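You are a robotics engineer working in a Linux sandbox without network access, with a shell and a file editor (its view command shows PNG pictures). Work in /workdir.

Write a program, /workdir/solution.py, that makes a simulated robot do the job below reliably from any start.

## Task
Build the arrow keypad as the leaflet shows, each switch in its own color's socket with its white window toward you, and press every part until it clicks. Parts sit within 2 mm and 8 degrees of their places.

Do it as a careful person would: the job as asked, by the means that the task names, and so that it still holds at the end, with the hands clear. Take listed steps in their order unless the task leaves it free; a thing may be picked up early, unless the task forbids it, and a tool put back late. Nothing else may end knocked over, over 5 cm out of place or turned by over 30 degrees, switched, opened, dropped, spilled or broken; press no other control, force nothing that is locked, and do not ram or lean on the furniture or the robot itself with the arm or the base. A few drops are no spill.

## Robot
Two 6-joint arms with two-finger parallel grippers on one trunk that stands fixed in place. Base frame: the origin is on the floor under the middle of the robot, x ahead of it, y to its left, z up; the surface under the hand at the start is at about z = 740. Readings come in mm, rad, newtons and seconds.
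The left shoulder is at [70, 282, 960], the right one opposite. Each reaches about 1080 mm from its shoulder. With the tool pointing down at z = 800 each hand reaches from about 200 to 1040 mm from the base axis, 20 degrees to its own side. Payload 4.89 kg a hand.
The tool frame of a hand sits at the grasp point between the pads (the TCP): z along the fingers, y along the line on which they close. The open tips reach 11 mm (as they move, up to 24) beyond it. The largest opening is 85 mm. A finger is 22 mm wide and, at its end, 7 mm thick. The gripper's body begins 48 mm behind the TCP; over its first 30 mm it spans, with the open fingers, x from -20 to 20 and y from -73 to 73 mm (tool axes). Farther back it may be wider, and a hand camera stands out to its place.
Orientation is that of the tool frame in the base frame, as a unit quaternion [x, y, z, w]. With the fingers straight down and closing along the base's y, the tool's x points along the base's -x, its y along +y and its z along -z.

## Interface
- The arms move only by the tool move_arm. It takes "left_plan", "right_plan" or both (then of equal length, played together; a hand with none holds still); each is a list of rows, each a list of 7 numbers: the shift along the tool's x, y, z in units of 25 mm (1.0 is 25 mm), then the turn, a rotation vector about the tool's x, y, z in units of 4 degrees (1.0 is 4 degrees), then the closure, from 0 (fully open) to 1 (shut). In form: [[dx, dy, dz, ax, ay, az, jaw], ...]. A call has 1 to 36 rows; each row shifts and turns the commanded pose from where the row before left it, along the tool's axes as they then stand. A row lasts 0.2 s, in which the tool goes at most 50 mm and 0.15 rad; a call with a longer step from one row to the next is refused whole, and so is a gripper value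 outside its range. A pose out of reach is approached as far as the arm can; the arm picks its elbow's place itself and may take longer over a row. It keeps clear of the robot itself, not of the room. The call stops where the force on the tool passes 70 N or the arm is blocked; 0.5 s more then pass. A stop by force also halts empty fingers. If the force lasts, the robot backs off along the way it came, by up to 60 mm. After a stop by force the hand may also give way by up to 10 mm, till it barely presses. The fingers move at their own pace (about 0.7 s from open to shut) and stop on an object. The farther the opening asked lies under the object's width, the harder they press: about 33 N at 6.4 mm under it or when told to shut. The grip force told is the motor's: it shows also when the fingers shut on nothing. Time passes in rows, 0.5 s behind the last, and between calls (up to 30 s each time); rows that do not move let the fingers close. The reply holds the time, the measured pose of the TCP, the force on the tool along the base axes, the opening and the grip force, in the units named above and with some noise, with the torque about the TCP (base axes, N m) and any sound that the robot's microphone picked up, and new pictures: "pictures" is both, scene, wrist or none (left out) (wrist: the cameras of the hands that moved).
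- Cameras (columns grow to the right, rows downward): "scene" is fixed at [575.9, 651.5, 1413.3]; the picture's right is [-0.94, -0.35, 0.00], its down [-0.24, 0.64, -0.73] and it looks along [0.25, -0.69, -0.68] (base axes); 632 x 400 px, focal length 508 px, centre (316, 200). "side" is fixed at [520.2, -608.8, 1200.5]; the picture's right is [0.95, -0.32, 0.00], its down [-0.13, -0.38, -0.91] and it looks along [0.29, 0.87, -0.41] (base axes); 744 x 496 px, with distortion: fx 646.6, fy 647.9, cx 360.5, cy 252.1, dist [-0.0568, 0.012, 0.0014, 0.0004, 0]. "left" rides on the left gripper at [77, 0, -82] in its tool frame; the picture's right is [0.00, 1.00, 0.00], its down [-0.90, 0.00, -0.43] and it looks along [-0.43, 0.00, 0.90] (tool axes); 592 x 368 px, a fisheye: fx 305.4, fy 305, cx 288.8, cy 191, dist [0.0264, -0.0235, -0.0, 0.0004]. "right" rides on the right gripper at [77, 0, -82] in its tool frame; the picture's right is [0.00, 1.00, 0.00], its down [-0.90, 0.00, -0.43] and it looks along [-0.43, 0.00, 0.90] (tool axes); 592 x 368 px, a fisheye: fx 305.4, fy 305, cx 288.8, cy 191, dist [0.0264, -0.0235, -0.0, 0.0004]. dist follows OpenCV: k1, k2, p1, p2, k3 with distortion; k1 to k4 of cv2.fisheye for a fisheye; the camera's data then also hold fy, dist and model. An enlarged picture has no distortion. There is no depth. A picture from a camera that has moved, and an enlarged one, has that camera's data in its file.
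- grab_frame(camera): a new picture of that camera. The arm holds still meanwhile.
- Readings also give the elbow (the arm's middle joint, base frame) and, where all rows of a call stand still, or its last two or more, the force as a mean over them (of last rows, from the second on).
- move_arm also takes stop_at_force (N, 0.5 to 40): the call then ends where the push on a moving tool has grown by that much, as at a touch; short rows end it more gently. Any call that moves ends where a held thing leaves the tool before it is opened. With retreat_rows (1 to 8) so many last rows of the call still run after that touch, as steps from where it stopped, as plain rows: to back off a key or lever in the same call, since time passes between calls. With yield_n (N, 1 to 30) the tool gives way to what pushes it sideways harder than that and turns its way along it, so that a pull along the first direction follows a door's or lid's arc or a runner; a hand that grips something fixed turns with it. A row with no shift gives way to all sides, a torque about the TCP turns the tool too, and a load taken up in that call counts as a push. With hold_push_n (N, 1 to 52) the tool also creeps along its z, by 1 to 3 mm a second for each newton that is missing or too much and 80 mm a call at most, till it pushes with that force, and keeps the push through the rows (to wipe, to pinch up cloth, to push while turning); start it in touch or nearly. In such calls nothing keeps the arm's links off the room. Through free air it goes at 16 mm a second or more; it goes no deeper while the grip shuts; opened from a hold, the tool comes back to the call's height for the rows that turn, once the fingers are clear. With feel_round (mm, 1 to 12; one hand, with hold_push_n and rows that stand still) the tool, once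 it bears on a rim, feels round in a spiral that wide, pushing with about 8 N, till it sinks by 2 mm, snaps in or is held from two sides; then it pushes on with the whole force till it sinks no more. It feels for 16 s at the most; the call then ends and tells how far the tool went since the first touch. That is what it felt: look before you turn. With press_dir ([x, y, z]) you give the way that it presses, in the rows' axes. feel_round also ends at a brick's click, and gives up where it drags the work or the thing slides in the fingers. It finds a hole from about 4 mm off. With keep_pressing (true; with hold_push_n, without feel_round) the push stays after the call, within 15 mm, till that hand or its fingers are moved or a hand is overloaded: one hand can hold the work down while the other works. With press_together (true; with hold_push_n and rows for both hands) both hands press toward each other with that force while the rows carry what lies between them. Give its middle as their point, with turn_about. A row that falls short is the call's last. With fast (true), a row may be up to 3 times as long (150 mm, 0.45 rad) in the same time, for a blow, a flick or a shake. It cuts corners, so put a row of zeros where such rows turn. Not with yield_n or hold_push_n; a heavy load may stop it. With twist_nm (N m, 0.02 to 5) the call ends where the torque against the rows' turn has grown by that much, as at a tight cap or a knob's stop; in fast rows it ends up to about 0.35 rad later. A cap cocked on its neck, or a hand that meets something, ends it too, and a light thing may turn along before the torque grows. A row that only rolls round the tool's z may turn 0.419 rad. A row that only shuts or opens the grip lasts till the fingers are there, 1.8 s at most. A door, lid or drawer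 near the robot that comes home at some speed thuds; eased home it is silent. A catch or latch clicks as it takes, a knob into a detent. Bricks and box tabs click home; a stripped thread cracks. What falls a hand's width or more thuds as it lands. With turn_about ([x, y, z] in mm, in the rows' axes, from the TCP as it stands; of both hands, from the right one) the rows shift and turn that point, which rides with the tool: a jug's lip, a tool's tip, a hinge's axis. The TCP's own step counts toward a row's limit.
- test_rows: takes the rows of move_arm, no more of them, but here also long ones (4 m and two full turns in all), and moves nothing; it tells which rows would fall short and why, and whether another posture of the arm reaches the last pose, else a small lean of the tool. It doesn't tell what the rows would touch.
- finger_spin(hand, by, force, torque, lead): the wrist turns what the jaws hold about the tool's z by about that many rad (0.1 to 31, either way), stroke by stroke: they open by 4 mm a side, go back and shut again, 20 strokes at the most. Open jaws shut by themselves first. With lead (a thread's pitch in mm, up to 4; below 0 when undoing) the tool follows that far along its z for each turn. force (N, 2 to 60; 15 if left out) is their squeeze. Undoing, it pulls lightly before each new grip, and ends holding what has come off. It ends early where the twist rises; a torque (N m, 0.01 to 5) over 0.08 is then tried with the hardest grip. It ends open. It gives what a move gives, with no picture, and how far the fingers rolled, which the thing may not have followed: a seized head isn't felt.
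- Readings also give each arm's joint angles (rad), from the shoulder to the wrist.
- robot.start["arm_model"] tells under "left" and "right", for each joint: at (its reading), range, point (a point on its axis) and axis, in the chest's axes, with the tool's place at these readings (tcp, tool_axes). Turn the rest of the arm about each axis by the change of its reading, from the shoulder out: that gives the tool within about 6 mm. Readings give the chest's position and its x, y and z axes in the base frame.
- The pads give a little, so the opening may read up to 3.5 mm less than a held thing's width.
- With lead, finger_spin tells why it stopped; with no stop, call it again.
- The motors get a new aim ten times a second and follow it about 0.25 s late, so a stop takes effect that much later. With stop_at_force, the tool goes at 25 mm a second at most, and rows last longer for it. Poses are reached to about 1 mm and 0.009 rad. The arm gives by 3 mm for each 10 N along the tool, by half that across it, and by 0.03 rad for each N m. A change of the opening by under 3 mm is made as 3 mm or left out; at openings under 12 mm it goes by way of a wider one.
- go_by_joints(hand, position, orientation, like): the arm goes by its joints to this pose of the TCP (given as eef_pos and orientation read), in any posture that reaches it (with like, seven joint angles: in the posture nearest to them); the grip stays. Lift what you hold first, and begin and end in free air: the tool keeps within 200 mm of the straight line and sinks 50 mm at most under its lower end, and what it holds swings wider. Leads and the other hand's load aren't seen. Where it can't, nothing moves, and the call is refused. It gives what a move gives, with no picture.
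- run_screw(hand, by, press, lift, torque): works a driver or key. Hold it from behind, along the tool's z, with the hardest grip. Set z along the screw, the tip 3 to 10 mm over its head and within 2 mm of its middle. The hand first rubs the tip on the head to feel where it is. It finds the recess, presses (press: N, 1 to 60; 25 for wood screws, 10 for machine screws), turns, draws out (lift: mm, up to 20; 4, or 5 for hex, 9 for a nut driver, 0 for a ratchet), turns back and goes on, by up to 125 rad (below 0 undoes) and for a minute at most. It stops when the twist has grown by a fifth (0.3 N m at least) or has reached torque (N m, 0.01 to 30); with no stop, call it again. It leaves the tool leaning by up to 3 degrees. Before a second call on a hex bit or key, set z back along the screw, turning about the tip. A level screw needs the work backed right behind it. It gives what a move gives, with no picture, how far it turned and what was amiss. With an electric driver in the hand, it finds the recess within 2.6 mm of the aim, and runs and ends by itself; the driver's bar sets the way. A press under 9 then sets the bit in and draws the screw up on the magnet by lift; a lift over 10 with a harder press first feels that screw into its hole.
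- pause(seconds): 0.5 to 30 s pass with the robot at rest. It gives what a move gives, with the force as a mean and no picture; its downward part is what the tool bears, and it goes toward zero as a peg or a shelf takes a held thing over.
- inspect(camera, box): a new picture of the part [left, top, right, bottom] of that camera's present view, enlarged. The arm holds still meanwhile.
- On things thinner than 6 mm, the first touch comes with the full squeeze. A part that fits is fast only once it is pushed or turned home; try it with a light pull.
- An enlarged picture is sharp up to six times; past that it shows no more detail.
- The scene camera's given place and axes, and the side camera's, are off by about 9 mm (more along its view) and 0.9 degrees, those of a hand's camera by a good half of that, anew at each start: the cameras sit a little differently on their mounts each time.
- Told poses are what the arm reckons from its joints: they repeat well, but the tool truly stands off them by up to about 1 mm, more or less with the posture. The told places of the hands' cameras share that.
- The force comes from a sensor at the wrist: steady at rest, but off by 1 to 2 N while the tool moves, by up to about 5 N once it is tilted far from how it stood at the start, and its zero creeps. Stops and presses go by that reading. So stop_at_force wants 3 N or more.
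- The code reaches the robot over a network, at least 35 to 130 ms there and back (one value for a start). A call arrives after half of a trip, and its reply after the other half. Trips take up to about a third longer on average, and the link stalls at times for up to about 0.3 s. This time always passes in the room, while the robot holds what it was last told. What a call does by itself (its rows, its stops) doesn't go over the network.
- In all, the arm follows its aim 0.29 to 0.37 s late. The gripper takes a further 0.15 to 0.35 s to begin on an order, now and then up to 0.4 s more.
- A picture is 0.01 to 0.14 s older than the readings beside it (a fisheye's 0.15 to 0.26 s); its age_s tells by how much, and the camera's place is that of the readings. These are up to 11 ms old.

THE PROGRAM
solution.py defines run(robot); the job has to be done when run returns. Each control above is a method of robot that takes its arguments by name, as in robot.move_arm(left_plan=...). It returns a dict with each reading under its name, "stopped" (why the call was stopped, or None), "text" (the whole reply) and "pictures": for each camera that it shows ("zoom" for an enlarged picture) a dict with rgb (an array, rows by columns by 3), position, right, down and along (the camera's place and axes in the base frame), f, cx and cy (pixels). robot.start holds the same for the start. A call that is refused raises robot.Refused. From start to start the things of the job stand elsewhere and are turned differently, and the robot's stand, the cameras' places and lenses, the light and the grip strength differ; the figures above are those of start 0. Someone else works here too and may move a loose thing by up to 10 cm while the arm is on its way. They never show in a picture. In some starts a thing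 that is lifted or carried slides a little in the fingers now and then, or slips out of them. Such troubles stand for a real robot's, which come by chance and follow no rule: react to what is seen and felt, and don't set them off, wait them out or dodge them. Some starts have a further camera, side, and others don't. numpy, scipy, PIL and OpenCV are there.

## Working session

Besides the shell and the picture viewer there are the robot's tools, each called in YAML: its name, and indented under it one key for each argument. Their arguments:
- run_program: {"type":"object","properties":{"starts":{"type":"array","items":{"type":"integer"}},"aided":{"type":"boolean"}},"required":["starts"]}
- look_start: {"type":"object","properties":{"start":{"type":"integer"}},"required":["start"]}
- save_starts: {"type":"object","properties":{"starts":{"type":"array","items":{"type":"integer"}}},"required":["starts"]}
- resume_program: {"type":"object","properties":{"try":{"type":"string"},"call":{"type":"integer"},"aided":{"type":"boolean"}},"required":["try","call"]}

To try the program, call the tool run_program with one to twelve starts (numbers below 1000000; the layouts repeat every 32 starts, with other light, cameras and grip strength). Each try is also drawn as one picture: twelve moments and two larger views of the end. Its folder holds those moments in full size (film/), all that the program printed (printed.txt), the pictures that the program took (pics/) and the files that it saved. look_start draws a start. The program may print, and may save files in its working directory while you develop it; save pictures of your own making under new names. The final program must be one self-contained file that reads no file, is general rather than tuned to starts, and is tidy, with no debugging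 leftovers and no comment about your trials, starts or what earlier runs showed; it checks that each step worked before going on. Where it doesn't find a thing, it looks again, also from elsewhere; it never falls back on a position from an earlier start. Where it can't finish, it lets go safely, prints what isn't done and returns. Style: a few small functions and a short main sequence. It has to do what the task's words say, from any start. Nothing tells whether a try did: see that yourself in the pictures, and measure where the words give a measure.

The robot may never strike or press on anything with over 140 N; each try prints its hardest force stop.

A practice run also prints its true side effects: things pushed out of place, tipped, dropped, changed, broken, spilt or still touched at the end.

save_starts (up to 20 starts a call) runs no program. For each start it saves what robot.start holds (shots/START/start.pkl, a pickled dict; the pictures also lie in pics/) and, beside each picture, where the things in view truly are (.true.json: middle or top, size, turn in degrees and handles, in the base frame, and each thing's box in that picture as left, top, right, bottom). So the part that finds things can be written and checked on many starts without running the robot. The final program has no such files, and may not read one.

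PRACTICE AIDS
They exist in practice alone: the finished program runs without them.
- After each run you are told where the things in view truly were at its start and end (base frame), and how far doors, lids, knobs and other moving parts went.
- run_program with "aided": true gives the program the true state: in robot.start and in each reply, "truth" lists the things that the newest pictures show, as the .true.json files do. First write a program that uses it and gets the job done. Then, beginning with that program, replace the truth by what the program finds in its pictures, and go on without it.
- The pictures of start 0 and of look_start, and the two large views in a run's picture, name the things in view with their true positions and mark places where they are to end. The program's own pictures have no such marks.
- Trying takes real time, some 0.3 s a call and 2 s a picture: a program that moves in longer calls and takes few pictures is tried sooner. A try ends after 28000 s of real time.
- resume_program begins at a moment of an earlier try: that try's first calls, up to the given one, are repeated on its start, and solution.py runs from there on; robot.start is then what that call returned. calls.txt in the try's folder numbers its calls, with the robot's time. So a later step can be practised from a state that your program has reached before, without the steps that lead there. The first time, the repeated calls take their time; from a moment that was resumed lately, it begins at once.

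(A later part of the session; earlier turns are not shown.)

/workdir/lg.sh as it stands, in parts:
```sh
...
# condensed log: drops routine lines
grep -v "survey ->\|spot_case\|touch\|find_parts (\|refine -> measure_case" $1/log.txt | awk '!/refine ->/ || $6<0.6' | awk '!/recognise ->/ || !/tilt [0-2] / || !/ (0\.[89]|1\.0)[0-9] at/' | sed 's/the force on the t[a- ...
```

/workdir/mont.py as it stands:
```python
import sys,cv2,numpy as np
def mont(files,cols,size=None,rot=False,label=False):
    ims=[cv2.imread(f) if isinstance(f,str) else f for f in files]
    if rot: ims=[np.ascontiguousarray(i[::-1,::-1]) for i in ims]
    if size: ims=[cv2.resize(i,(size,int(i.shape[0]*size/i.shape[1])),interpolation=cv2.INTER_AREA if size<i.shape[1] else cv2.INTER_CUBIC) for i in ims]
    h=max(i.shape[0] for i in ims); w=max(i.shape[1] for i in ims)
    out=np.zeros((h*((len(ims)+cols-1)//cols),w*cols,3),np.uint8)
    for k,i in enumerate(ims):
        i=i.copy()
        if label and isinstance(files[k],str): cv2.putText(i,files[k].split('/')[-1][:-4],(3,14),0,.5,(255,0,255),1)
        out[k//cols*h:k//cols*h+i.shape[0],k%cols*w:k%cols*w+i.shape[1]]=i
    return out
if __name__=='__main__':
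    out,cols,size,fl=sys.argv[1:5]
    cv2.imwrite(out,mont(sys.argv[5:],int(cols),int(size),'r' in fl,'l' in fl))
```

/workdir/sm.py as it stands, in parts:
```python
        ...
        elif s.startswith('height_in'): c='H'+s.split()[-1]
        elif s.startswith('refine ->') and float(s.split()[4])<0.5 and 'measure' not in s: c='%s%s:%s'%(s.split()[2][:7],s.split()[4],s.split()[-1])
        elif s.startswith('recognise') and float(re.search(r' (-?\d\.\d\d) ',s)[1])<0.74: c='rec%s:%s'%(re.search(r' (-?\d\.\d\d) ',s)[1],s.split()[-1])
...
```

run_program:
  starts: [52,32,34,41,42,36,37,38,39,43,84,87]

```text
start 52: the program ran to its end; ended at 1123 s after 460 calls; force stops 0; side effects: none; picture: runs/022_start52/film.png
truly, at the start (base frame, mm): keypad case middle [855.0, -20.0, 766.0], turned -90.0 degrees; purple controller module middle [973.0, -7.0, 757.0], turned 24.0 degrees; display module middle [678.0, -55.0, 746.0], turned -8.0 degrees; blue key switch middle [756.0, 138.0, 759.0], turned 169.0 degrees; red key switch middle [968.0, 197.0, 759.0], turned 161.0 degrees; yellow key switch middle [853.0, 156.0, 759.0], turned 140.0 degrees; green key switch middle [765.0, -142.0, 759.0], turned 102.0 degrees; blue keycap middle [740.0, -99.0, 756.0], turned 141.0 degrees; red keycap middle [707.0, 59.0, 746.0], turned 37.0 degrees; yellow keycap middle [873.0, 234.0, 746.0], turned -125.0 degrees; green keycap middle [775.0, 255.0, 746.0], turned -31.0 degrees; knurled knob middle [618.0, -161.0, 748.0], turned -120.0 degrees; knurled knob middle [784.0, -224.0, 758.0], turned 115.0 degrees; blue serial card middle [783.0, -292.0, 781.0], turned 180.0 degrees; red processor card middle [815.0, -292.0, 781.0], turned 180.0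 degrees; white video card middle [847.0, -292.0, 781.0], turned 180.0 degrees
truly, at the end (base frame, mm): keypad case middle [848.0, -64.0, 766.0], turned -91.0 degrees; purple controller module middle [849.0, -4.0, 779.0], turned -91.0 degrees; display module middle [879.0, -62.0, 779.0], turned -91.0 degrees; blue key switch middle [818.0, -76.0, 771.0], turned -91.0 degrees; red key switch middle [840.0, -76.0, 771.0], turned -91.0 degrees; yellow key switch middle [818.0, -54.0, 771.0], turned -91.0 degrees; green key switch middle [817.0, -98.0, 771.0], turned -91.0 degrees; blue keycap middle [818.0, -76.0, 783.0], turned -91.0 degrees; red keycap middle [840.0, -76.0, 783.0], turned -91.0 degrees; yellow keycap middle [818.0, -54.0, 783.0], turned -91.0 degrees; green keycap middle [817.0, -98.0, 783.0], turned -91.0 degrees; knurled knob middle [875.0, -128.0, 781.0], turned -120.0 degrees; knurled knob middle [835.0, -128.0, 781.0], turned 23.0 degrees
The keypad is built.

start 32: the program ran to its end; ended at 1609 s after 634 calls; force stops 0; side effects: none; picture: runs/022_start32/film.png
truly, at the start (base frame, mm): keypad case middle [755.0, 30.0, 766.0], turned -90.0 degrees; purple controller module middle [730.0, -96.0, 757.0], turned -132.0 degrees; display module middle [811.0, -145.0, 756.0], turned -95.0 degrees; blue key switch middle [781.0, 268.0, 749.0], turned 90.0 degrees; red key switch middle [864.0, 33.0, 759.0], turned -15.0 degrees; yellow key switch middle [584.0, 135.0, 749.0], turned 109.0 degrees; green key switch middle [896.0, 0.0, 748.0], turned -5.0 degrees; blue keycap middle [618.0, 150.0, 748.0], turned -153.0 degrees; red keycap middle [836.0, 89.0, 756.0], turned 13.0 degrees; yellow keycap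 middle [834.0, 237.0, 756.0], turned -49.0 degrees; green keycap middle [754.0, 305.0, 746.0], turned -61.0 degrees; knurled knob middle [666.0, 153.0, 758.0], turned 173.0 degrees; knurled knob middle [894.0, -92.0, 750.0], turned -88.0 degrees; blue usb lead middle [690.0, 390.0, 743.0]; blue serial card middle [683.0, -242.0, 781.0], turned 180.0 degrees; red processor card middle [715.0, -242.0, 781.0], turned 180.0 degrees
truly, at the end (base frame, mm): keypad case middle [756.0, 30.0, 766.0], turned -90.0 degrees; purple controller module middle [756.0, 90.0, 779.0], turned -90.0 degrees; display module middle [787.0, 32.0, 779.0], turned -90.0 degrees; blue key switch middle [726.0, 18.0, 771.0], turned -90.0 degrees; red key switch middle [748.0, 18.0, 771.0], turned -90.0 degrees; yellow key switch middle [726.0, 40.0, 771.0], turned -91.0 degrees; green key switch middle [726.0, -4.0, 771.0], turned -90.0 degrees; blue keycap middle [726.0, 18.0, 783.0], turned -90.0 degrees; red keycap middle [748.0, 18.0, 783.0], turned -89.0 degrees; yellow keycap middle [726.0, 40.0, 783.0], turned -89.0 degrees; green keycap middle [726.0, -4.0, 783.0], turned -90.0 degrees; knurled knob middle [744.0, -34.0, 781.0], turned 143.0 degrees; knurled knob middle [784.0, -34.0, 781.0], turned 104.0 degrees; blue serial card middle [683.0, -242.0, 781.0], turned 180.0 degrees; red processor card middle [715.0, -242.0, 781.0], turned 180.0 degrees
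The keypad is built.

start 34: the program ran to its end; ended at 1724 s after 697 calls; force stops 0; side effects: none; picture: runs/022_start34/film.png
truly, at the start (base frame, mm): keypad case middle [786.0, -42.0, 766.0], turned -15.0 degrees; purple controller module middle [634.0, -153.0, 756.0], turned 85.0 degrees; display module middle [785.0, -210.0, 756.0], turned -90.0 degrees; blue key switch middle [721.0, -197.0, 759.0], turned -164.0 degrees; red key switch middle [664.0, 108.0, 759.0], turned -169.0 degrees; yellow key switch middle [647.0, -205.0, 759.0], turned -126.0 degrees; green key switch middle [828.0, 212.0, 749.0], turned 88.0 degrees; blue keycap middle [656.0, -36.0, 756.0], turned -144.0 degrees; red keycap middle [810.0, 94.0, 756.0], turned -48.0 degrees; yellow keycap middle [604.0, 67.0, 746.0], turned 121.0 degrees; green keycap middle [890.0, 166.0, 748.0], turned 171.0 degrees; knurled knob middle [586.0, 141.0, 748.0], turned 158.0 degrees; knurled knob middle [858.0, -182.0, 758.0], turned -95.0 degrees; blue usb lead middle [690.0, 340.0, 743.0]; blue usb plug middle [792.0, 308.0, 745.0], turned -90.0 degrees; blue serial card middle [683.0, -292.0, 781.0], turned 180.0 degrees
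truly, at the end (base frame, mm): keypad case middle [497.0, -59.0, 756.0], turned -90.0 degrees; purple controller module middle [498.0, 1.0, 769.0], turned -90.0 degrees; display module middle [528.0, -58.0, 769.0], turned -90.0 degrees; blue key switch middle [467.0, -71.0, 761.0], turned -90.0 degrees; red key switch middle [489.0, -71.0, 761.0], turned -90.0 degrees; yellow key switch middle [467.0, -49.0, 761.0], turned -90.0 degrees; green key switch middle [467.0, -93.0, 761.0], turned -90.0 degrees; blue keycap middle [467.0, -71.0, 773.0], turned -91.0 degrees; red keycap middle [489.0, -71.0, 773.0], turned -90.0 degrees; yellow keycap middle [467.0, -49.0, 773.0], turned -90.0 degrees; green keycap middle [467.0, -93.0, 773.0], turned -90.0 degrees; knurled knob middle [485.0, -123.0, 771.0], turned 128.0 degrees; knurled knob middle [525.0, -124.0, 771.0], turned -95.0 degrees; blue serial card middle [683.0, -292.0, 781.0], turned 180.0 degrees; red processor card middle [715.0, -292.0, 781.0], turned 180.0 degrees; blue usb lead middle [690.0, 340.0, 743.0]
The keypad is built.

start 41: the program ran to its end; ended at 1080 s after 446 calls; force stops 0; side effects: none; picture: runs/022_start41/film.png
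truly, at the start (base frame, mm): keypad case middle [705.0, -20.0, 766.0], turned -90.0 degrees; purple controller module middle [601.0, -177.0, 757.0], turned 42.0 degrees; display module middle [749.0, -164.0, 756.0], turned 81.0 degrees; blue key switch middle [616.0, 123.0, 759.0], turned 134.0 degrees; red key switch middle [702.0, 235.0, 749.0], turned 169.0 degrees; yellow key switch middle [530.0, -60.0, 749.0], turned -157.0 degrees; green key switch middle [712.0, -128.0, 759.0], turned -3.0 degrees; blue keycap middle [662.0, 268.0, 746.0], turned 56.0 degrees; red keycap middle [566.0, 198.0, 746.0], turned 134.0 degrees; yellow keycap middle [803.0, 19.0, 756.0], turned 43.0 degrees; green keycap middle [575.0, 85.0, 751.0], turned 67.0 degrees; knurled knob middle [823.0, -111.0, 758.0], turned 44.0 degrees; knurled knob middle [599.0, -7.0, 758.0], turned -47.0 degrees; blue serial card middle [633.0, -292.0, 781.0], turned 180.0 degrees; blue usb lead middle [640.0, 340.0, 743.0]; blue usb plug middle [742.0, 308.0, 745.0], turned -90.0 degrees
truly, at the end (base frame, mm): keypad case middle [706.0, -20.0, 766.0], turned -90.0 degrees; purple controller module middle [707.0, 40.0, 779.0], turned -90.0 degrees; display module middle [737.0, -18.0, 779.0], turned -90.0 degrees; blue key switch middle [676.0, -32.0, 771.0], turned -90.0 degrees; red key switch middle [698.0, -32.0, 771.0], turned -90.0 degrees; yellow key switch middle [676.0, -10.0, 771.0], turned -90.0 degrees; green key switch middle [676.0, -54.0, 771.0], turned -90.0 degrees; blue keycap middle [676.0, -32.0, 783.0], turned -90.0 degrees; red keycap middle [698.0, -32.0, 783.0], turned -88.0 degrees; yellow keycap middle [676.0, -10.0, 783.0], turned -90.0 degrees; green keycap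 middle [676.0, -54.0, 783.0], turned -90.0 degrees; knurled knob middle [734.0, -84.0, 781.0], turned 44.0 degrees; knurled knob middle [694.0, -84.0, 781.0], turned -77.0 degrees; blue serial card middle [633.0, -292.0, 781.0], turned 180.0 degrees; red processor card middle [665.0, -292.0, 781.0], turned 180.0 degrees; blue usb lead middle [640.0, 340.0, 743.0]
The keypad is built.

start 42: the program ran to its end; ended at 1054 s after 415 calls; force stops 0; side effects: none; picture: runs/022_start42/film.png
truly, at the start (base frame, mm): keypad case middle [805.0, -70.0, 766.0], turned -90.0 degrees; purple controller module middle [759.0, -244.0, 757.0], turned 147.0 degrees; display module middle [603.0, -42.0, 746.0], turned 120.0 degrees; blue key switch middle [835.0, 178.0, 749.0], turned -178.0 degrees; red key switch middle [720.0, 198.0, 749.0], turned 49.0 degrees; yellow key switch middle [701.0, -17.0, 759.0], turned 101.0 degrees; green key switch middle [811.0, 139.0, 759.0], turned -124.0 degrees; blue keycap middle [844.0, 65.0, 756.0], turned 57.0 degrees; red keycap middle [955.0, -63.0, 746.0], turned 176.0 degrees; yellow keycap middle [770.0, 202.0, 746.0], turned 70.0 degrees; green keycap middle [705.0, 126.0, 756.0], turned -119.0 degrees; knurled knob middle [899.0, -228.0, 758.0], turned 82.0 degrees; knurled knob middle [703.0, -269.0, 758.0], turned -35.0 degrees; blue serial card middle [733.0, -342.0, 781.0], turned 180.0 degrees; red processor card middle [765.0, -342.0, 781.0], turned 180.0 degrees; white video card middle [797.0, -342.0, 781.0], turned 180.0 degrees
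truly, at the end (base frame, mm): keypad case middle [806.0, -70.0, 766.0], turned -90.0 degrees; purple controller module middle [807.0, -10.0, 779.0], turned -90.0 degrees; display module middle [837.0, -68.0, 779.0], turned -90.0 degrees; blue key switch middle [776.0, -82.0, 771.0], turned -90.0 degrees; red key switch middle [798.0, -82.0, 771.0], turned -90.0 degrees; yellow key switch middle [776.0, -60.0, 771.0], turned -90.0 degrees; green key switch middle [776.0, -104.0, 771.0], turned -90.0 degrees; blue keycap middle [776.0, -82.0, 783.0], turned -90.0 degrees; red keycap middle [798.0, -82.0, 783.0], turned -90.0 degrees; yellow keycap middle [776.0, -60.0, 783.0], turned -90.0 degrees; green keycap middle [776.0, -104.0, 783.0], turned -90.0 degrees; knurled knob middle [834.0, -134.0, 781.0], turned 81.0 degrees; knurled knob middle [794.0, -134.0, 781.0], turned -6.0 degrees
The keypad is built.

start 36: the program ran to its end; ended at 1117 s after 467 calls; force stops 0; side effects: none; picture: runs/022_start36/film.png
truly, at the start (base frame, mm): keypad case middle [605.0, -1.0, 762.0], turned 71.0 degrees; purple controller module middle [546.0, -160.0, 747.0], turned -138.0 degrees; display module middle [851.0, -114.0, 756.0], turned -178.0 degrees; blue key switch middle [792.0, 2.0, 759.0], turned 32.0 degrees; red key switch middle [852.0, 71.0, 759.0], turned 159.0 degrees; yellow key switch middle [773.0, 250.0, 749.0], turned -139.0 degrees; green key switch middle [897.0, -54.0, 748.0], turned 62.0 degrees; blue keycap middle [810.0, 84.0, 756.0], turned 115.0 degrees; red keycap middle [784.0, -57.0, 756.0], turned -103.0 degrees; yellow keycap middle [873.0, 162.0, 756.0], turned -113.0 degrees; green keycap middle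 [728.0, 37.0, 756.0], turned -55.0 degrees; knurled knob middle [745.0, -181.0, 758.0], turned 42.0 degrees; knurled knob middle [670.0, -197.0, 758.0], turned 59.0 degrees; blue serial card middle [683.0, -292.0, 781.0], turned 180.0 degrees; red processor card middle [715.0, -292.0, 781.0], turned 180.0 degrees; white video card middle [747.0, -292.0, 781.0], turned 180.0 degrees
truly, at the end (base frame, mm): keypad case middle [528.0, 29.0, 756.0], turned -89.0 degrees; purple controller module middle [529.0, 89.0, 769.0], turned -89.0 degrees; display module middle [559.0, 32.0, 769.0], turned -89.0 degrees; blue key switch middle [498.0, 17.0, 761.0], turned -90.0 degrees; red key switch middle [520.0, 17.0, 761.0], turned -89.0 degrees; yellow key switch middle [498.0, 39.0, 761.0], turned -89.0 degrees; green key switch middle [499.0, -5.0, 761.0], turned -89.0 degrees; blue keycap middle [498.0, 17.0, 773.0], turned -90.0 degrees; red keycap middle [520.0, 17.0, 773.0], turned -90.0 degrees; yellow keycap middle [498.0, 39.0, 773.0], turned -89.0 degrees; green keycap middle [499.0, -5.0, 773.0], turned -90.0 degrees; knurled knob middle [557.0, -34.0, 771.0], turned 73.0 degrees; knurled knob middle [517.0, -35.0, 771.0], turned 120.0 degrees; blue serial card middle [683.0, -292.0, 781.0], turned 180.0 degrees; red processor card middle [715.0, -292.0, 781.0], turned 180.0 degrees; blue usb lead middle [690.0, 340.0, 743.0]
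The keypad is built.

start 37: the program ran to its end; ended at 1316 s after 522 calls; force stops 0; side effects: none; picture: runs/022_start37/film.png
truly, at the start (base frame, mm): keypad case middle [795.0, -52.0, 766.0], turned 93.0 degrees; purple controller module middle [594.0, -52.0, 747.0], turned 12.0 degrees; display module middle [736.0, -253.0, 756.0], turned -125.0 degrees; blue key switch middle [714.0, -177.0, 759.0], turned -47.0 degrees; red key switch middle [907.0, 18.0, 759.0], turned 118.0 degrees; yellow key switch middle [902.0, -183.0, 759.0], turned -167.0 degrees; green key switch middle [901.0, 142.0, 759.0], turned 154.0 degrees; blue keycap middle [650.0, 177.0, 746.0], turned 19.0 degrees; red keycap middle [711.0, 186.0, 746.0], turned 147.0 degrees; yellow keycap middle [654.0, -10.0, 746.0], turned 50.0 degrees; green keycap middle [698.0, 93.0, 756.0], turned 42.0 degrees; knurled knob middle [811.0, 67.0, 758.0], turned -24.0 degrees; knurled knob middle [936.0, -257.0, 752.0], turned -93.0 degrees; blue serial card middle [733.0, -342.0, 781.0], turned 180.0 degrees; red processor card middle [765.0, -342.0, 781.0], turned 180.0 degrees; blue usb lead middle [740.0, 290.0, 743.0]
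truly, at the end (base frame, mm): keypad case middle [516.0, -228.0, 756.0], turned -90.0 degrees; purple controller module middle [517.0, -168.0, 769.0], turned -90.0 degrees; display module middle [547.0, -226.0, 769.0], turned -90.0 degrees; blue key switch middle [486.0, -240.0, 761.0], turned -90.0 degrees; red key switch middle [508.0, -240.0, 761.0], turned -90.0 degrees; yellow key switch middle [486.0, -218.0, 761.0], turned -90.0 degrees; green key switch middle [486.0, -262.0, 761.0], turned -90.0 degrees; blue keycap middle [486.0, -240.0, 773.0], turned -90.0 degrees; red keycap middle [508.0, -240.0, 773.0], turned -90.0 degrees; yellow keycap middle [486.0, -218.0, 773.0], turned -90.0 degrees; green keycap middle [486.0, -262.0, 773.0], turned -91.0 degrees; knurled knob middle [504.0, -292.0, 771.0], turned -53.0 degrees; knurled knob middle [544.0, -292.0, 771.0], turned -105.0 degrees
The keypad is built.

start 38: the program ran to its end; ended at 1079 s after 445 calls; force stops 0; side effects: none; picture: runs/022_start38/film.png
truly, at the start (base frame, mm): keypad case middle [836.0, -60.0, 766.0], turned 162.0 degrees; purple controller module middle [691.0, -203.0, 757.0], turned -138.0 degrees; display module middle [802.0, -183.0, 756.0], turned -28.0 degrees; blue key switch middle [836.0, 119.0, 759.0], turned -5.0 degrees; red key switch middle [700.0, 17.0, 759.0], turned 93.0 degrees; yellow key switch middle [865.0, 78.0, 759.0], turned 121.0 degrees; green key switch middle [708.0, 65.0, 759.0], turned 160.0 degrees; blue keycap middle [908.0, -177.0, 756.0], turned -56.0 degrees; red keycap middle [669.0, -19.0, 746.0], turned 6.0 degrees; yellow keycap middle [594.0, 58.0, 746.0], turned -80.0 degrees; green keycap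 middle [814.0, 199.0, 746.0], turned -68.0 degrees; knurled knob middle [906.0, -244.0, 758.0], turned -138.0 degrees; knurled knob middle [690.0, -127.0, 758.0], turned -48.0 degrees; blue serial card middle [733.0, -342.0, 781.0], turned 180.0 degrees; red processor card middle [765.0, -342.0, 781.0], turned 180.0 degrees; white video card middle [797.0, -342.0, 781.0], turned 180.0 degrees
truly, at the end (base frame, mm): keypad case middle [539.0, -175.0, 756.0], turned -90.0 degrees; purple controller module middle [539.0, -115.0, 769.0], turned -90.0 degrees; display module middle [570.0, -173.0, 769.0], turned -90.0 degrees; blue key switch middle [509.0, -187.0, 761.0], turned -90.0 degrees; red key switch middle [531.0, -187.0, 761.0], turned -89.0 degrees; yellow key switch middle [509.0, -165.0, 761.0], turned -90.0 degrees; green key switch middle [509.0, -209.0, 761.0], turned -90.0 degrees; blue keycap middle [509.0, -187.0, 773.0], turned -90.0 degrees; red keycap middle [531.0, -187.0, 773.0], turned -91.0 degrees; yellow keycap middle [509.0, -165.0, 773.0], turned -90.0 degrees; green keycap middle [509.0, -209.0, 773.0], turned -90.0 degrees; knurled knob middle [567.0, -239.0, 771.0], turned -167.0 degrees; knurled knob middle [527.0, -239.0, 771.0], turned -48.0 degrees
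The keypad is built.

start 39: the program ran to its end; ended at 1183 s after 499 calls; force stops 0; side effects: none; picture: runs/022_start39/film.png
truly, at the start (base frame, mm): keypad case middle [723.0, -59.0, 766.0], turned -88.0 degrees; purple controller module middle [815.0, -47.0, 757.0], turned -167.0 degrees; display module middle [632.0, -272.0, 756.0], turned 177.0 degrees; blue key switch middle [836.0, 33.0, 749.0], turned -7.0 degrees; red key switch middle [485.0, 79.0, 749.0], turned 128.0 degrees; yellow key switch middle [619.0, -47.0, 759.0], turned -85.0 degrees; green key switch middle [603.0, 8.0, 759.0], turned 80.0 degrees; blue keycap middle [823.0, 123.0, 756.0], turned -121.0 degrees; red keycap middle [579.0, -98.0, 753.0], turned 57.0 degrees; yellow keycap middle [564.0, -7.0, 746.0], turned -89.0 degrees; green keycap middle [623.0, 119.0, 756.0], turned -118.0 degrees; knurled knob middle [618.0, -170.0, 758.0], turned -73.0 degrees; knurled knob middle [811.0, -243.0, 758.0], turned -126.0 degrees; blue serial card middle [633.0, -342.0, 781.0], turned 180.0 degrees; red processor card middle [665.0, -342.0, 781.0], turned 180.0 degrees; white video card middle [697.0, -342.0, 781.0], turned 180.0 degrees
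truly, at the end (base frame, mm): keypad case middle [723.0, -59.0, 766.0], turned -88.0 degrees; purple controller module middle [722.0, 1.0, 779.0], turned -88.0 degrees; display module middle [754.0, -56.0, 779.0], turned -88.0 degrees; blue key switch middle [694.0, -72.0, 771.0], turned -88.0 degrees; red key switch middle [716.0, -71.0, 771.0], turned -88.0 degrees; yellow key switch middle [693.0, -50.0, 771.0], turned -88.0 degrees; green key switch middle [694.0, -94.0, 771.0], turned -88.0 degrees; blue keycap middle [694.0, -72.0, 783.0], turned -88.0 degrees; red keycap middle [716.0, -71.0, 783.0], turned -88.0 degrees; yellow keycap middle [693.0, -50.0, 783.0], turned -88.0 degrees; green keycap middle [694.0, -94.0, 783.0], turned -89.0 degrees; knurled knob middle [713.0, -123.0, 781.0], turned -72.0 degrees; knurled knob middle [753.0, -122.0, 781.0], turned -158.0 degrees; blue serial card middle [633.0, -342.0, 781.0], turned 180.0 degrees; red processor card middle [665.0, -342.0, 781.0], turned 180.0 degrees; blue usb lead middle [640.0, 290.0, 743.0]
The keypad is built.

start 43: the program ran to its end; ended at 1277 s after 514 calls; force stops 0; side effects: none; picture: runs/022_start43/film.png
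truly, at the start (base frame, mm): keypad case middle [705.0, -220.0, 766.0], turned -90.0 degrees; purple controller module middle [641.0, -388.0, 757.0], turned 41.0 degrees; display module middle [819.0, -408.0, 751.0], turned 18.0 degrees; blue key switch middle [575.0, -81.0, 748.0], turned 82.0 degrees; red key switch middle [804.0, -118.0, 759.0], turned -31.0 degrees; yellow key switch middle [508.0, -230.0, 749.0], turned 33.0 degrees; green key switch middle [631.0, -60.0, 759.0], turned -22.0 degrees; blue keycap middle [781.0, -40.0, 756.0], turned 45.0 degrees; red keycap middle [818.0, -302.0, 756.0], turned -77.0 degrees; yellow keycap middle [772.0, 14.0, 746.0], turned -166.0 degrees; green keycap middle [634.0, 63.0, 746.0], turned -168.0 degrees; knurled knob middle [606.0, -219.0, 758.0], turned -42.0 degrees; knurled knob middle [516.0, -275.0, 748.0], turned 65.0 degrees; blue serial card middle [633.0, -492.0, 781.0], turned 180.0 degrees; blue usb lead middle [640.0, 140.0, 743.0]; red processor card middle [665.0, -492.0, 781.0], turned 180.0 degrees
truly, at the end (base frame, mm): keypad case middle [706.0, -220.0, 766.0], turned -90.0 degrees; purple controller module middle [707.0, -160.0, 779.0], turned -90.0 degrees; display module middle [737.0, -218.0, 779.0], turned -90.0 degrees; blue key switch middle [676.0, -232.0, 771.0], turned -91.0 degrees; red key switch middle [698.0, -232.0, 771.0], turned -90.0 degrees; yellow key switch middle [676.0, -210.0, 771.0], turned -90.0 degrees; green key switch middle [676.0, -254.0, 771.0], turned -90.0 degrees; blue keycap middle [676.0, -232.0, 783.0], turned -91.0 degrees; red keycap middle [698.0, -232.0, 783.0], turned -91.0 degrees; yellow keycap middle [676.0, -210.0, 783.0], turned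 -91.0 degrees; green keycap middle [676.0, -254.0, 783.0], turned -90.0 degrees; knurled knob middle [733.0, -284.0, 781.0], turned -41.0 degrees; knurled knob middle [693.0, -284.0, 781.0], turned 65.0 degrees; green audio lead middle [640.0, 270.0, 743.0]; blue serial card middle [633.0, -492.0, 781.0], turned 180.0 degrees; blue usb lead middle [640.0, 140.0, 743.0]
The keypad is built.

start 84: the program ran to its end; ended at 2550 s after 988 calls; force stops 0; side effects: none; picture: runs/022_start84/film.png
truly, at the start (base frame, mm): keypad case middle [855.0, -20.0, 766.0], turned -90.0 degrees; purple controller module middle [973.0, -7.0, 757.0], turned 24.0 degrees; display module middle [678.0, -55.0, 746.0], turned -8.0 degrees; blue key switch middle [756.0, 138.0, 759.0], turned 169.0 degrees; red key switch middle [968.0, 197.0, 759.0], turned 161.0 degrees; yellow key switch middle [853.0, 156.0, 759.0], turned 140.0 degrees; green key switch middle [765.0, -142.0, 759.0], turned 102.0 degrees; blue keycap middle [740.0, -99.0, 756.0], turned 141.0 degrees; red keycap middle [707.0, 59.0, 746.0], turned 37.0 degrees; yellow keycap middle [873.0, 234.0, 746.0], turned -125.0 degrees; green keycap middle [775.0, 255.0, 746.0], turned -31.0 degrees; knurled knob middle [618.0, -161.0, 748.0], turned -120.0 degrees; knurled knob middle [784.0, -224.0, 758.0], turned 115.0 degrees; blue serial card middle [783.0, -292.0, 781.0], turned 180.0 degrees; blue usb lead middle [790.0, 340.0, 743.0]; red processor card middle [815.0, -292.0, 781.0], turned 180.0 degrees
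truly, at the end (base frame, mm): keypad case middle [855.0, -20.0, 766.0], turned -90.0 degrees; purple controller module middle [544.0, -85.0, 766.0], turned -60.0 degrees; display module middle [615.0, 108.0, 746.0], turned 150.0 degrees; blue key switch middle [756.0, 138.0, 759.0], turned 169.0 degrees; red key switch middle [968.0, 197.0, 759.0], turned 161.0 degrees; yellow key switch middle [853.0, 156.0, 759.0], turned 140.0 degrees; green key switch middle [765.0, -142.0, 759.0], turned 102.0 degrees; blue keycap middle [740.0, -99.0, 756.0], turned 141.0 degrees; red keycap middle [703.0, 65.0, 746.0], turned 38.0 degrees; yellow keycap middle [873.0, 234.0, 746.0], turned -125.0 degrees; green keycap middle [775.0, 255.0, 746.0], turned -31.0 degrees; knurled knob middle [618.0, -161.0, 748.0], turned -120.0 degrees; knurled knob middle [784.0, -224.0, 758.0], turned 115.0 degrees; blue serial card middle [783.0, -292.0, 781.0], turned 180.0 degrees; teal kit board middle [855.0, -20.0, 748.0], turned -90.0 degrees; red processor card middle [815.0, -292.0, 781.0], turned 180.0 degrees
The display is not mounted: it didn't go home.
watchdog

start 87: the program ran to its end; ended at 1788 s after 723 calls; force stops 0; side effects: none; picture: runs/022_start87/film.png
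truly, at the start (base frame, mm): keypad case middle [791.0, 10.0, 766.0], turned 177.0 degrees; purple controller module middle [795.0, -149.0, 757.0], turned 110.0 degrees; display module middle [722.0, -149.0, 756.0], turned 66.0 degrees; blue key switch middle [682.0, -19.0, 759.0], turned 177.0 degrees; red key switch middle [849.0, 187.0, 759.0], turned 53.0 degrees; yellow key switch middle [664.0, -128.0, 759.0], turned -75.0 degrees; green key switch middle [594.0, 122.0, 749.0], turned -16.0 degrees; blue keycap middle [869.0, -82.0, 756.0], turned 88.0 degrees; red keycap middle [821.0, 261.0, 746.0], turned 2.0 degrees; yellow keycap middle [775.0, -70.0, 756.0], turned -1.0 degrees; green keycap middle [740.0, 204.0, 753.0], turned -138.0 degrees; knurled knob middle [851.0, -158.0, 758.0], turned -135.0 degrees; knurled knob middle [658.0, -54.0, 758.0], turned -19.0 degrees; blue serial card middle [683.0, -292.0, 781.0], turned 180.0 degrees; red processor card middle [715.0, -292.0, 781.0], turned 180.0 degrees; white video card middle [747.0, -292.0, 781.0], turned 180.0 degrees
truly, at the end (base frame, mm): keypad case middle [532.0, -24.0, 756.0], turned -90.0 degrees; purple controller module middle [533.0, 36.0, 769.0], turned -90.0 degrees; display module middle [563.0, -22.0, 769.0], turned -90.0 degrees; blue key switch middle [502.0, -36.0, 761.0], turned -90.0 degrees; red key switch middle [524.0, -36.0, 761.0], turned -90.0 degrees; yellow key switch middle [502.0, -14.0, 761.0], turned -90.0 degrees; green key switch middle [502.0, -58.0, 761.0], turned -90.0 degrees; blue keycap middle [502.0, -36.0, 773.0], turned -90.0 degrees; red keycap middle [524.0, -36.0, 773.0], turned -90.0 degrees; yellow keycap middle [502.0, -14.0, 773.0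], turned -90.0 degrees; green keycap middle [502.0, -58.0, 773.0], turned -90.0 degrees; knurled knob middle [520.0, -88.0, 771.0], turned -134.0 degrees; knurled knob middle [560.0, -88.0, 771.0], turned 15.0 degrees; blue serial card middle [683.0, -292.0, 781.0], turned 180.0 degrees; red processor card middle [715.0, -292.0, 781.0], turned 180.0 degrees; blue usb lead middle [690.0, 340.0, 743.0]
The keypad is built.
```

```bash
cd /workdir && rm -rf runs/022*/pics; python3 sm.py runs/022_start* | cut -c1-380 | grep -v "^  [a-z]*@[0-9]* pick([a-zA-Z]*,0) slid i[0-9.]* [pP][a-z0-9.-]*\* H[-0-9.]*$" | grep -v "^  [a-z]*@[0-9]* fp pick([a-zA-Z]*,[0-9]*) set0 loc pick([a-zA-Z]*,0) i[0-9.]* [pP][a-z0-9.-]*\* H[-0-9.]*$"
```

```text
## 022_start32
  pre mc mc rec0.28:k008 fp
  gs@528 fp pick(gsR,5) set91 loc fp pick(gsR,42) set0 slid loc pick(gsR,0) i1.1 press* H0.03
  bk@699 fp pick(bkL,33) set12 loc pick(bkR,0) i1.7 press* H-0.12
  yk@850 fp pick(ykL,0) set0 slid loc pick(ykR,0) i0.9 press* H-0.12
  bk@1012 fp pick(bkR,0) set90 loc fp pick(bkR,31) set0 slid loc fp pick(bkR,60) travelX X loc fp pick(bkR,60) set90 loc fp pick(bkL,30) set0 loc fp pick(bkL,60) set90 loc fp pick(bkR,30) set10 loc pick(bkR,0) i0.6 press* H-0.08
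## 022_start34
  pre mc mc rec0.65:k007 fp pick(cL,0) set0 mc
  c@433 pick(cR,25) i5.9 P1.0 press loc mc H5.03 press press loc mc H5.29 press* H0.12
  rk@797 pick(rkL,0) <travel 9 : the held thing left> travelX LOST insX loc fp pick(rkR,0) <travel 8 : the held thing left> travelX LOST insX loc fp fp pick(rkR,36) set105 loc fp pick(rkL,33) set12 <travel 5 : the held thing left> travelX setX LOST loc fp pick(rkR,0) i1.5 press* H0.20
  yk@1066 pick(ykR,0) <travel 20 : the held thing lef> travelX LOST insX loc fp mc fp pick(ykR,3) set105 loc fp pick(ykL,33) set12 loc pick(ykL,0) <travel 18 : the held thing lef> travelX LOST insX loc fp fp pick(ykR,21) set24 loc pick(ykR,0) <travel 5 : the held thing left> travelX LOST insX loc fp pick(ykL,0) slid i3.1 P0.5* H-0.15
  gk@1402 fp pick(gkR,57) set105 <travel 10 : the held thing lef> travelX setX LOST loc fp pick(gkL,0) i1.3 press* H-0.05
  fk@1535 pick(fkR,0) i0.2 press press* H-0.06
## 022_start36
  pre mc mc rec0.73:k012 fp pick(cL,5) set0 mc
  d@353 pick(dR,0) <travel 17 : the held thing lef> travelX LOST insX loc fp mc pick(dL,0) i5.8 P-0.2* H0.02
  gs@587 fp pick(gsR,8) set76 loc fp pick(gsL,33) set0 loc pick(gsL,0) i1.2 press* H0.03
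  gk@854 pick(gkL,0) <travel 13 : the held thing lef hear> travelX LOST insX loc fp['green keycap'] rec0.57:k082 fp mc H0.67 press* H-0.08
## 022_start37
  pre mc mc rec0.72:k013 rec0.03:k017 fp pick(cL,0) set0 mc
  bs@487 pick(bsR,0) slid insX set0 slid loc pick(bsR,0) i1.7 press* H-0.04
  rs@564 fp pick(rsL,6) set0 <travel 7 : the held thing left> travelX setX LOST loc fp fp pick(rsL,2) set76 loc fp pick(rsR,33) set0 loc pick(rsR,0) i1.9 press* H0.00
  yk@1025 pick(ykR,0) slid i0.5* H-0.05
  bk@1106 fp pick(bkR,17) set0 slid loc pick(bkR,0) i0.8 press* H-0.06
  fk@1216 pick(fkR,0) i0.4 press press* H-0.03
## 022_start38
  pre mc mc rec0.03:k006 fp pick(cR,0) set0 mc
  c@361 pick(cR,0) <travel 11 : the held thing lef> travelX LOST insX loc rec0.51:k028 fp mc fp pick(cR,18) set0 loc pick(cL,2) i5.8 P-0.7* H-0.17
  rk@765 fp pick(rkL,0) set0 loc pick(rkL,0) slid i1.4 press* H-0.16
  bk@930 pick(bkR,0) i0.5 press press* H0.06
## 022_start39
  pre mc mc fp
  c@351 fp pick(cL,0) set0 slid loc pick(cR,0) i5.8 P-1.2* H0.42
  rk@716 pick(rkL,38) <pick 5 : the force on the to> X loc pick(rkR,37) <pick 4 : the force on the to> X loc fp pick(rkR,37) set0 <travel 5 : the held thing left> travelX setX LOST loc fp pick(rkL,0) i1.1 press* H-0.19
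  gk@956 fp pick(gkL,0) set0 slid loc pick(gkL,0) slid i0.8 press* H-0.23
## 022_start41
  pre mc mc rec0.03:k010 rec0.03:k011 fp
  rk@689 fp pick(rkL,0) <pick 4 : the force on the to> X loc fp pick(rkL,6) set0 loc pick(rkL,0) slid i1.0 press* H-0.16
  gk@861 fp pick(gkL,16) set0 slid loc pick(gkR,0) i2.4 P-0.3* H-0.24
## 022_start42
  pre mc mc fp
  c@336 pick(cR,0) pick0.00:k024 X loc rec0.03:k025 fp pick(cR,0) i6.4 P0.0* H-0.39
  rk@678 fp pick(rkR,36) set105 loc fp pick(rkL,33) set12 loc pick(rkR,0) slid i2.3 P1.1* H-0.22
## 022_start43
  pre mc mc rec0.45:k011 rec0.03:k012 rec0.41:k015 rec0.24:k016 fp['yellow keycap']
  d@385 pick(dR,15) Xw2.4 loc pick(dR,15) slid i6.0 P4.9 P-0.4* H-0.18
  bs@513 fp pick(bsR,45) set0 loc fp pick(bsR,31) set75 loc fp pick(bsL,33) set0 loc pick(bsR,0) i1.7 press* H0.16
  yk@972 fp nogrip nogrip pick(ykL,50) set103 sight_l0.25:k081 slid loc fp pick(ykR,33) set12 loc pick(ykR,0) i0.9 press* H-0.03
## 022_start52
  pre mc mcX mc mc fp
  c@445 fp pick(cL,30) set0 loc pick(cL,0) i5.6 P-0.5* looks_s0.42:k040 H0.02
  rs@596 fp nogrip pick(rsL,8) set0 loc pick(rsR,0) i1.4 press* H0.06
## 022_start84
  pre mc mc fp mc mc mc mc mc
  d@319 fp pick(dR,0) set0 loc fp pick(dL,0) set0 loc fp pick(dR,0) set0 loc fp pick(dL,0) set0 loc fp pick(dR,0) set0 loc fp pick(dL,0) set0 loc fp pick(dR,0) set0 loc fp pick(dL,0) set0 loc fp pick(dR,0) set0 loc fp pick(dL,0) set0 loc fp pick(dL,0) set0 <travel 6 : the held thing left> travelX setX LOST loc rec0.26:k067 rec0.24:k068 rec0.52:k069 fp fp pick(dL,23) set0 loc fp
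  c@1391 fp pick(cL,30) set0 slid loc pick(cL,0) <travel 10 : the held thing lef> travelX LOST insX loc fp pick(cL,0) <travel 9 : the held thing left> travelX LOST insX loc fp fp pick(cL,38) set79 slid loc rec0.70:k119 rec0.58:k120 fp['controller'] rec0.69:k123 rec0.58:k124 rec0.61:k125 rec0.60:k126 rec-0.05:k127 rec0.03:k128 fp['controller'] rec0.68:k130 fp rec0.67:k133 rec0.6
## 022_start87
  pre mc mc rec0.71:k012 rec0.44:k016 rec0.40:k017 fp pick(cL,0) set0 mc
  d@401 pick(dL,0) <travel 8 : the held thing left> travelX LOST insX loc fp fp pick(dR,36) set79 slid loc pick(dR,0) i6.4 P-0.2* H0.10
  c@543 pick(cR,0) pick0.00:k036 X loc rec0.42:k037 rec0.51:k038 fp pick(cR,0) i5.8 P0.0* H0.42
  rk@880 fp pick(rkL,6) set0 <travel 8 : the held thing left> travelX setX LOST loc fp pick(rkL,0) i2.2 press* H-0.08
  yk@992 pick(ykL,0) <travel 10 : the held thing lef hear> travelX LOST insX loc fp fp nogrip pick(bkL,0) set0 <travel 13 : the held thing lef> travelX setX LOST loc fp nogrip pick(ykR,17) set105 loc fp pick(ykR,33) set12 loc pick(ykR,0) <travel 17 : the held thing lef hear> travelX LOST insX loc fp mc fp pick(ykL,3) set105 loc fp pick(ykL,33) <pick 5 : the force on the to> set
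  gk@1395 fp pick(gkL,47) <pick 5 : the force on the to> set0 slid loc pick(gkR,0) slid i0.7 press* H-0.01
  bk@1471 loc pick(bkR,0) i0.8 press* H0.01
  fk@1513 pick(fkR,0) sight_l0.14:k132 slid i0.7 press* H-0.01
```

```bash
cd /workdir && grep -v "survey ->\|recognise" runs/022_start84/log.txt | sed 's/the force on the t[a-z]*/force/; s/play -> //; s/refine -> //' | cut -c1-140 | head -48
```

```text
  47 spot_case -> [854.0 -24.0 767.0|-0.0 -0.0 -90.0]
  71 measure_case found 0.80 d[1.0 3.6 3.3|0.1 -0.0 0.0] k002
  78 touch l [4] w0.0 F[0 0 1] at [850.   6. 794.] miss 6.9 STOP: 12 : force 
  79 touch -> 770.0883720930233 expected 770.30
  80 measure_case found 0.80 d[0.0 -0.0 0.0|0.0 0.0 0.0] k003
  80 measure_case -> True left [855.0 -20.4 770.1|0.1 0.0 -90.0] mount [0.8 3.4 -4.2|-0.2 0.3 0.7]
 111 measure_case found 0.78 d[0.1 0.6 -0.1|0.0 0.0 -0.1] k004
 118 touch r [4] w0.0 F[1 0 1] at [851.   6. 794.] miss 7.3 STOP: 12 : force 
 120 touch -> 770.0883720930233 expected 769.95
 121 measure_case found 0.78 d[-0.0 0.0 -0.0|-0.0 0.0 0.0] k005
 121 measure_case -> True right [855.1 -19.8 770.0|0.1 0.1 -90.1] mount [6.8 -1.5 -11.9|-0.1 -0.5 0.4]
 121 find_parts ()
 277 find_parts -> mat [856.9 -18.1 750.0|0.0 -0.0 -0.1] leaflet [153.1 0.3 -10.0|-0.0 0.0 0.1] missing []
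 287 measure_case found 0.76 d[-0.2 -0.0 0.1|0.0 -0.0 0.0] k019
 287 measure_case -> True right [854.9 -19.9 770.1|0.1 0.0 -90.1] mount [6.8 -1.5 -11.9|-0.1 -0.5 0.4]
 295 measure_case found 0.76 d[0.0 -0.0 -0.1|0.0 0.0 0.0] k020
 295 measure_case -> True right [854.9 -19.9 770.0|0.1 0.1 -90.1] mount [6.8 -1.5 -11.9|-0.1 -0.5 0.4]
 303 measure_case found 0.76 d[0.1 -0.1 -0.1|-0.0 -0.0 -0.0] k021
 303 measure_case -> True right [854.9 -19.9 769.9|0.1 0.0 -90.1] mount [6.8 -1.5 -11.9|-0.1 -0.5 0.4]
 311 measure_case found 0.76 d[0.0 0.0 0.2|-0.0 0.0 -0.0] k022
 311 measure_case -> True right [855.0 -19.9 770.1|0.1 0.0 -90.1] mount [6.8 -1.5 -11.9|-0.1 -0.5 0.4]
 319 measure_case found 0.76 d[-0.1 0.1 -0.2|0.0 0.0 -0.0] k023
 319 measure_case -> True right [854.9 -19.8 769.9|0.1 0.0 -90.1] mount [6.8 -1.5 -11.9|-0.1 -0.5 0.4]
 319 mount ==== display
 319  find_parts ()
 342  find_parts -> mat [857.0 -18.2 750.0|-0.0 -0.0 -0.1] leaflet [153.0 2.4 -10.0|0.0 0.0 0.1] missing []
 343  moving_grip -> display((0,),) ok
 343  pick display right w26 slack 18 lean 0 roll 28
 352   pick found 0.98 d[-0.0 0.5 0.2|-0.0 0.1 -0.1] k025
 357   grip -> closed w25.9
 359  pick -> w25.9
 359  set_down [616. -30. 748.] tilt 0 lean 0
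 364   sight_load found 0.87 d[-0.0 0.1 0.0|1.0 0.6 0.4] k026
 368   set_down r [3] w25.9 F[1 0 1] at [616. -30. 770.] miss 0.8 STOP: 8 : force 
 371  locate display
 379  find_parts ()
 402  find_parts -> mat [856.9 -18.3 750.0|0.0 -0.0 -0.1] leaflet [153.1 0.5 -10.0|-0.0 0.0 0.1] missing []
 402  moving_grip -> display((0,),) ok
 402  pick display left w26 slack 18 lean 0 roll -58
 409   pick found 0.98 d[0.2 -0.4 0.1|0.1 0.1 0.1] k029
 413   grip -> closed w26.4
 415  pick -> w26.4
 415  set_down [616. -30. 748.] tilt 0 lean 0
 419   sight_load found 0.91 d[0.1 -0.1 0.1|0.1 0.2 0.7] k030
 424   set_down l [3] w25.9 F[0 0 1] at [616. -30. 771.] miss 1.2 STOP: 9 : force 
 427  locate display
 434  find_parts ()
 457  find_parts -> mat [856.9 -18.6 750.0|-0.0 -0.0 -0.0] leaflet [153.1 0.7 -10.0|0.0 0.0 0.0] missing []
```

```bash
cd /workdir && grep "recognise\|sight_load" runs/022_start84/log.txt | awk '$1>1500' | cut -c1-120 | head -14; awk '/==== back knob/{f=1} /==== front knob/{f=0} f' runs/022_start32/log.txt | grep "recognise\|  pick b\|set_down \[\|held change\|FAILED" | cut -c1-130; grep -h "pick case" -A3 runs/022*/log.txt | grep closed
```

```text
1510    recognise -> controller 0.78 at [705.  26. 745.] tilt 176 yaw 159 of 1 k115
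1559   refine -> sight_load found 0.74 d[-0.2 0.9 -0.5|1.1 -1.1 -3.4] k118
1586   recognise -> controller 0.70 at [616. -12. 765.] tilt 80 yaw 30 of 1 k119
1621   recognise -> controller 0.58 at [615. -11. 766.] tilt 84 yaw 30 of 1 k120
1696    recognise -> controller 0.69 at [616. -12. 766.] tilt 80 yaw 30 of 1 k123
1727    recognise -> controller 0.58 at [615. -12. 766.] tilt 82 yaw 30 of 1 k124
1745    recognise -> controller 0.61 at [616. -13. 765.] tilt 80 yaw -150 of 1 k125
1778    recognise -> controller 0.60 at [616. -13. 766.] tilt 80 yaw 30 of 1 k126
1789    recognise -> controller -0.05 at [626. 117. 747.] tilt 140 yaw 12 of 1 k127
1799    recognise -> controller 0.03 at [859. 292. 810.] tilt 0 yaw 0 of 1 k128
1826    recognise -> controller 0.68 at [616. -12. 765.] tilt 80 yaw -150 of 1 k130
1844    recognise -> controller 0.74 at [616. -12. 766.] tilt 80 yaw 29 of 1 k131
1882   recognise -> controller 0.67 at [616. -12. 765.] tilt 80 yaw -150 of 1 k133
1907   recognise -> controller 0.65 at [616. -12. 766.] tilt 80 yaw 30 of 1 k134
1036  pick back knob right w20 slack 18 lean 0 roll 10
1046  set_down [ 650. -126.  760.] tilt 90 lean 0
1067   recognise -> back knob 0.92 at [ 658. -126.  759.] tilt 91 yaw -159 of 1 k089
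1089  pick back knob right w20 slack 18 lean 31 roll 13
1111  set_down [ 658. -126.  750.] tilt 0 lean 60
1121   held change [-0.8 -0.0 0.1|-0.1 1.7 0.0] True
1137   recognise -> back knob 0.97 at [ 658. -126.  758.] tilt 180 yaw 96 of 1 k093
1158  pick back knob right w20 slack 18 lean 60 roll -115
1166   lift_over -> FAILED right [624.9 -94.5 787.6|130.1 -51.5 75.1]
1166  pick -> w31.2 FAILED
1173   recognise -> back knob 0.98 at [ 658. -126.  757.] tilt 180 yaw 162 of 1 k095
1190  pick back knob right w20 slack 18 lean 60 roll -122
1207  set_down [ 650. -126.  760.] tilt 90 lean 30
1233   recognise -> back knob 0.93 at [ 658. -127.  760.] tilt 90 yaw -178 of 1 k099
1252  pick back knob left w20 slack 18 lean 30 roll -35
1267  set_down [ 568. -126.  740.] tilt 0 lean 60
1292   recognise -> back knob 0.95 at [ 568. -126.  748.] tilt 180 yaw -41 of 1 k103
1310  pick back knob left w20 slack 18 lean 60 roll 40
1321  set_down [ 561. -122.  750.] tilt 90 lean 30
1342   recognise -> back knob 0.95 at [ 568. -125.  749.] tilt 90 yaw -33 of 1 k107
1359  pick back knob right w20 slack 18 lean 30 roll 34
1371  set_down [ 567. -127.  742.] tilt 10 lean 50
1388   recognise -> back knob 1.00 at [ 567. -126.  748.] tilt 0 yaw -2 of 1 k111
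1390  pick back knob right w20 slack 18 lean 0 roll -13
 375  grip -> closed w42.3
 330  grip -> closed w42.4
 387  grip -> closed w42.5
 306  grip -> closed w42.4
 374  grip -> closed w42.5
```

```bash
cd /workdir && grep "recognise -> back knob\|recognise -> front" runs/022_start32/log.txt | head -3| cut -c1-110; python3 - <<'E'
import cv2,glob,numpy as np
from mont import mont
def g(r,k): return cv2.imread(glob.glob('runs/%s/k%03d_*.jpg'%(r,k))[0])
rows=[np.hstack([g('022_start32',89),g('022_start32',99)]),np.hstack([g('022_start32',107),g('022_start84',119)]),g('022_start84',120)]
im=np.vstack(rows); im=(255*(im/255.)**.7).astype(np.uint8)
cv2.imwrite('v/a.png',cv2.resize(im,None,fx=.75,fy=.75))
E
```

```text
 313  recognise -> front knob 1.00 at [666. 152. 758.] tilt 0 yaw 1 of 2 k018
 325  recognise -> back knob 0.92 at [894. -92. 749.] tilt 90 yaw -19 of 1 k019
1067   recognise -> back knob 0.92 at [ 658. -126.  759.] tilt 91 yaw -159 of 1 k089
```

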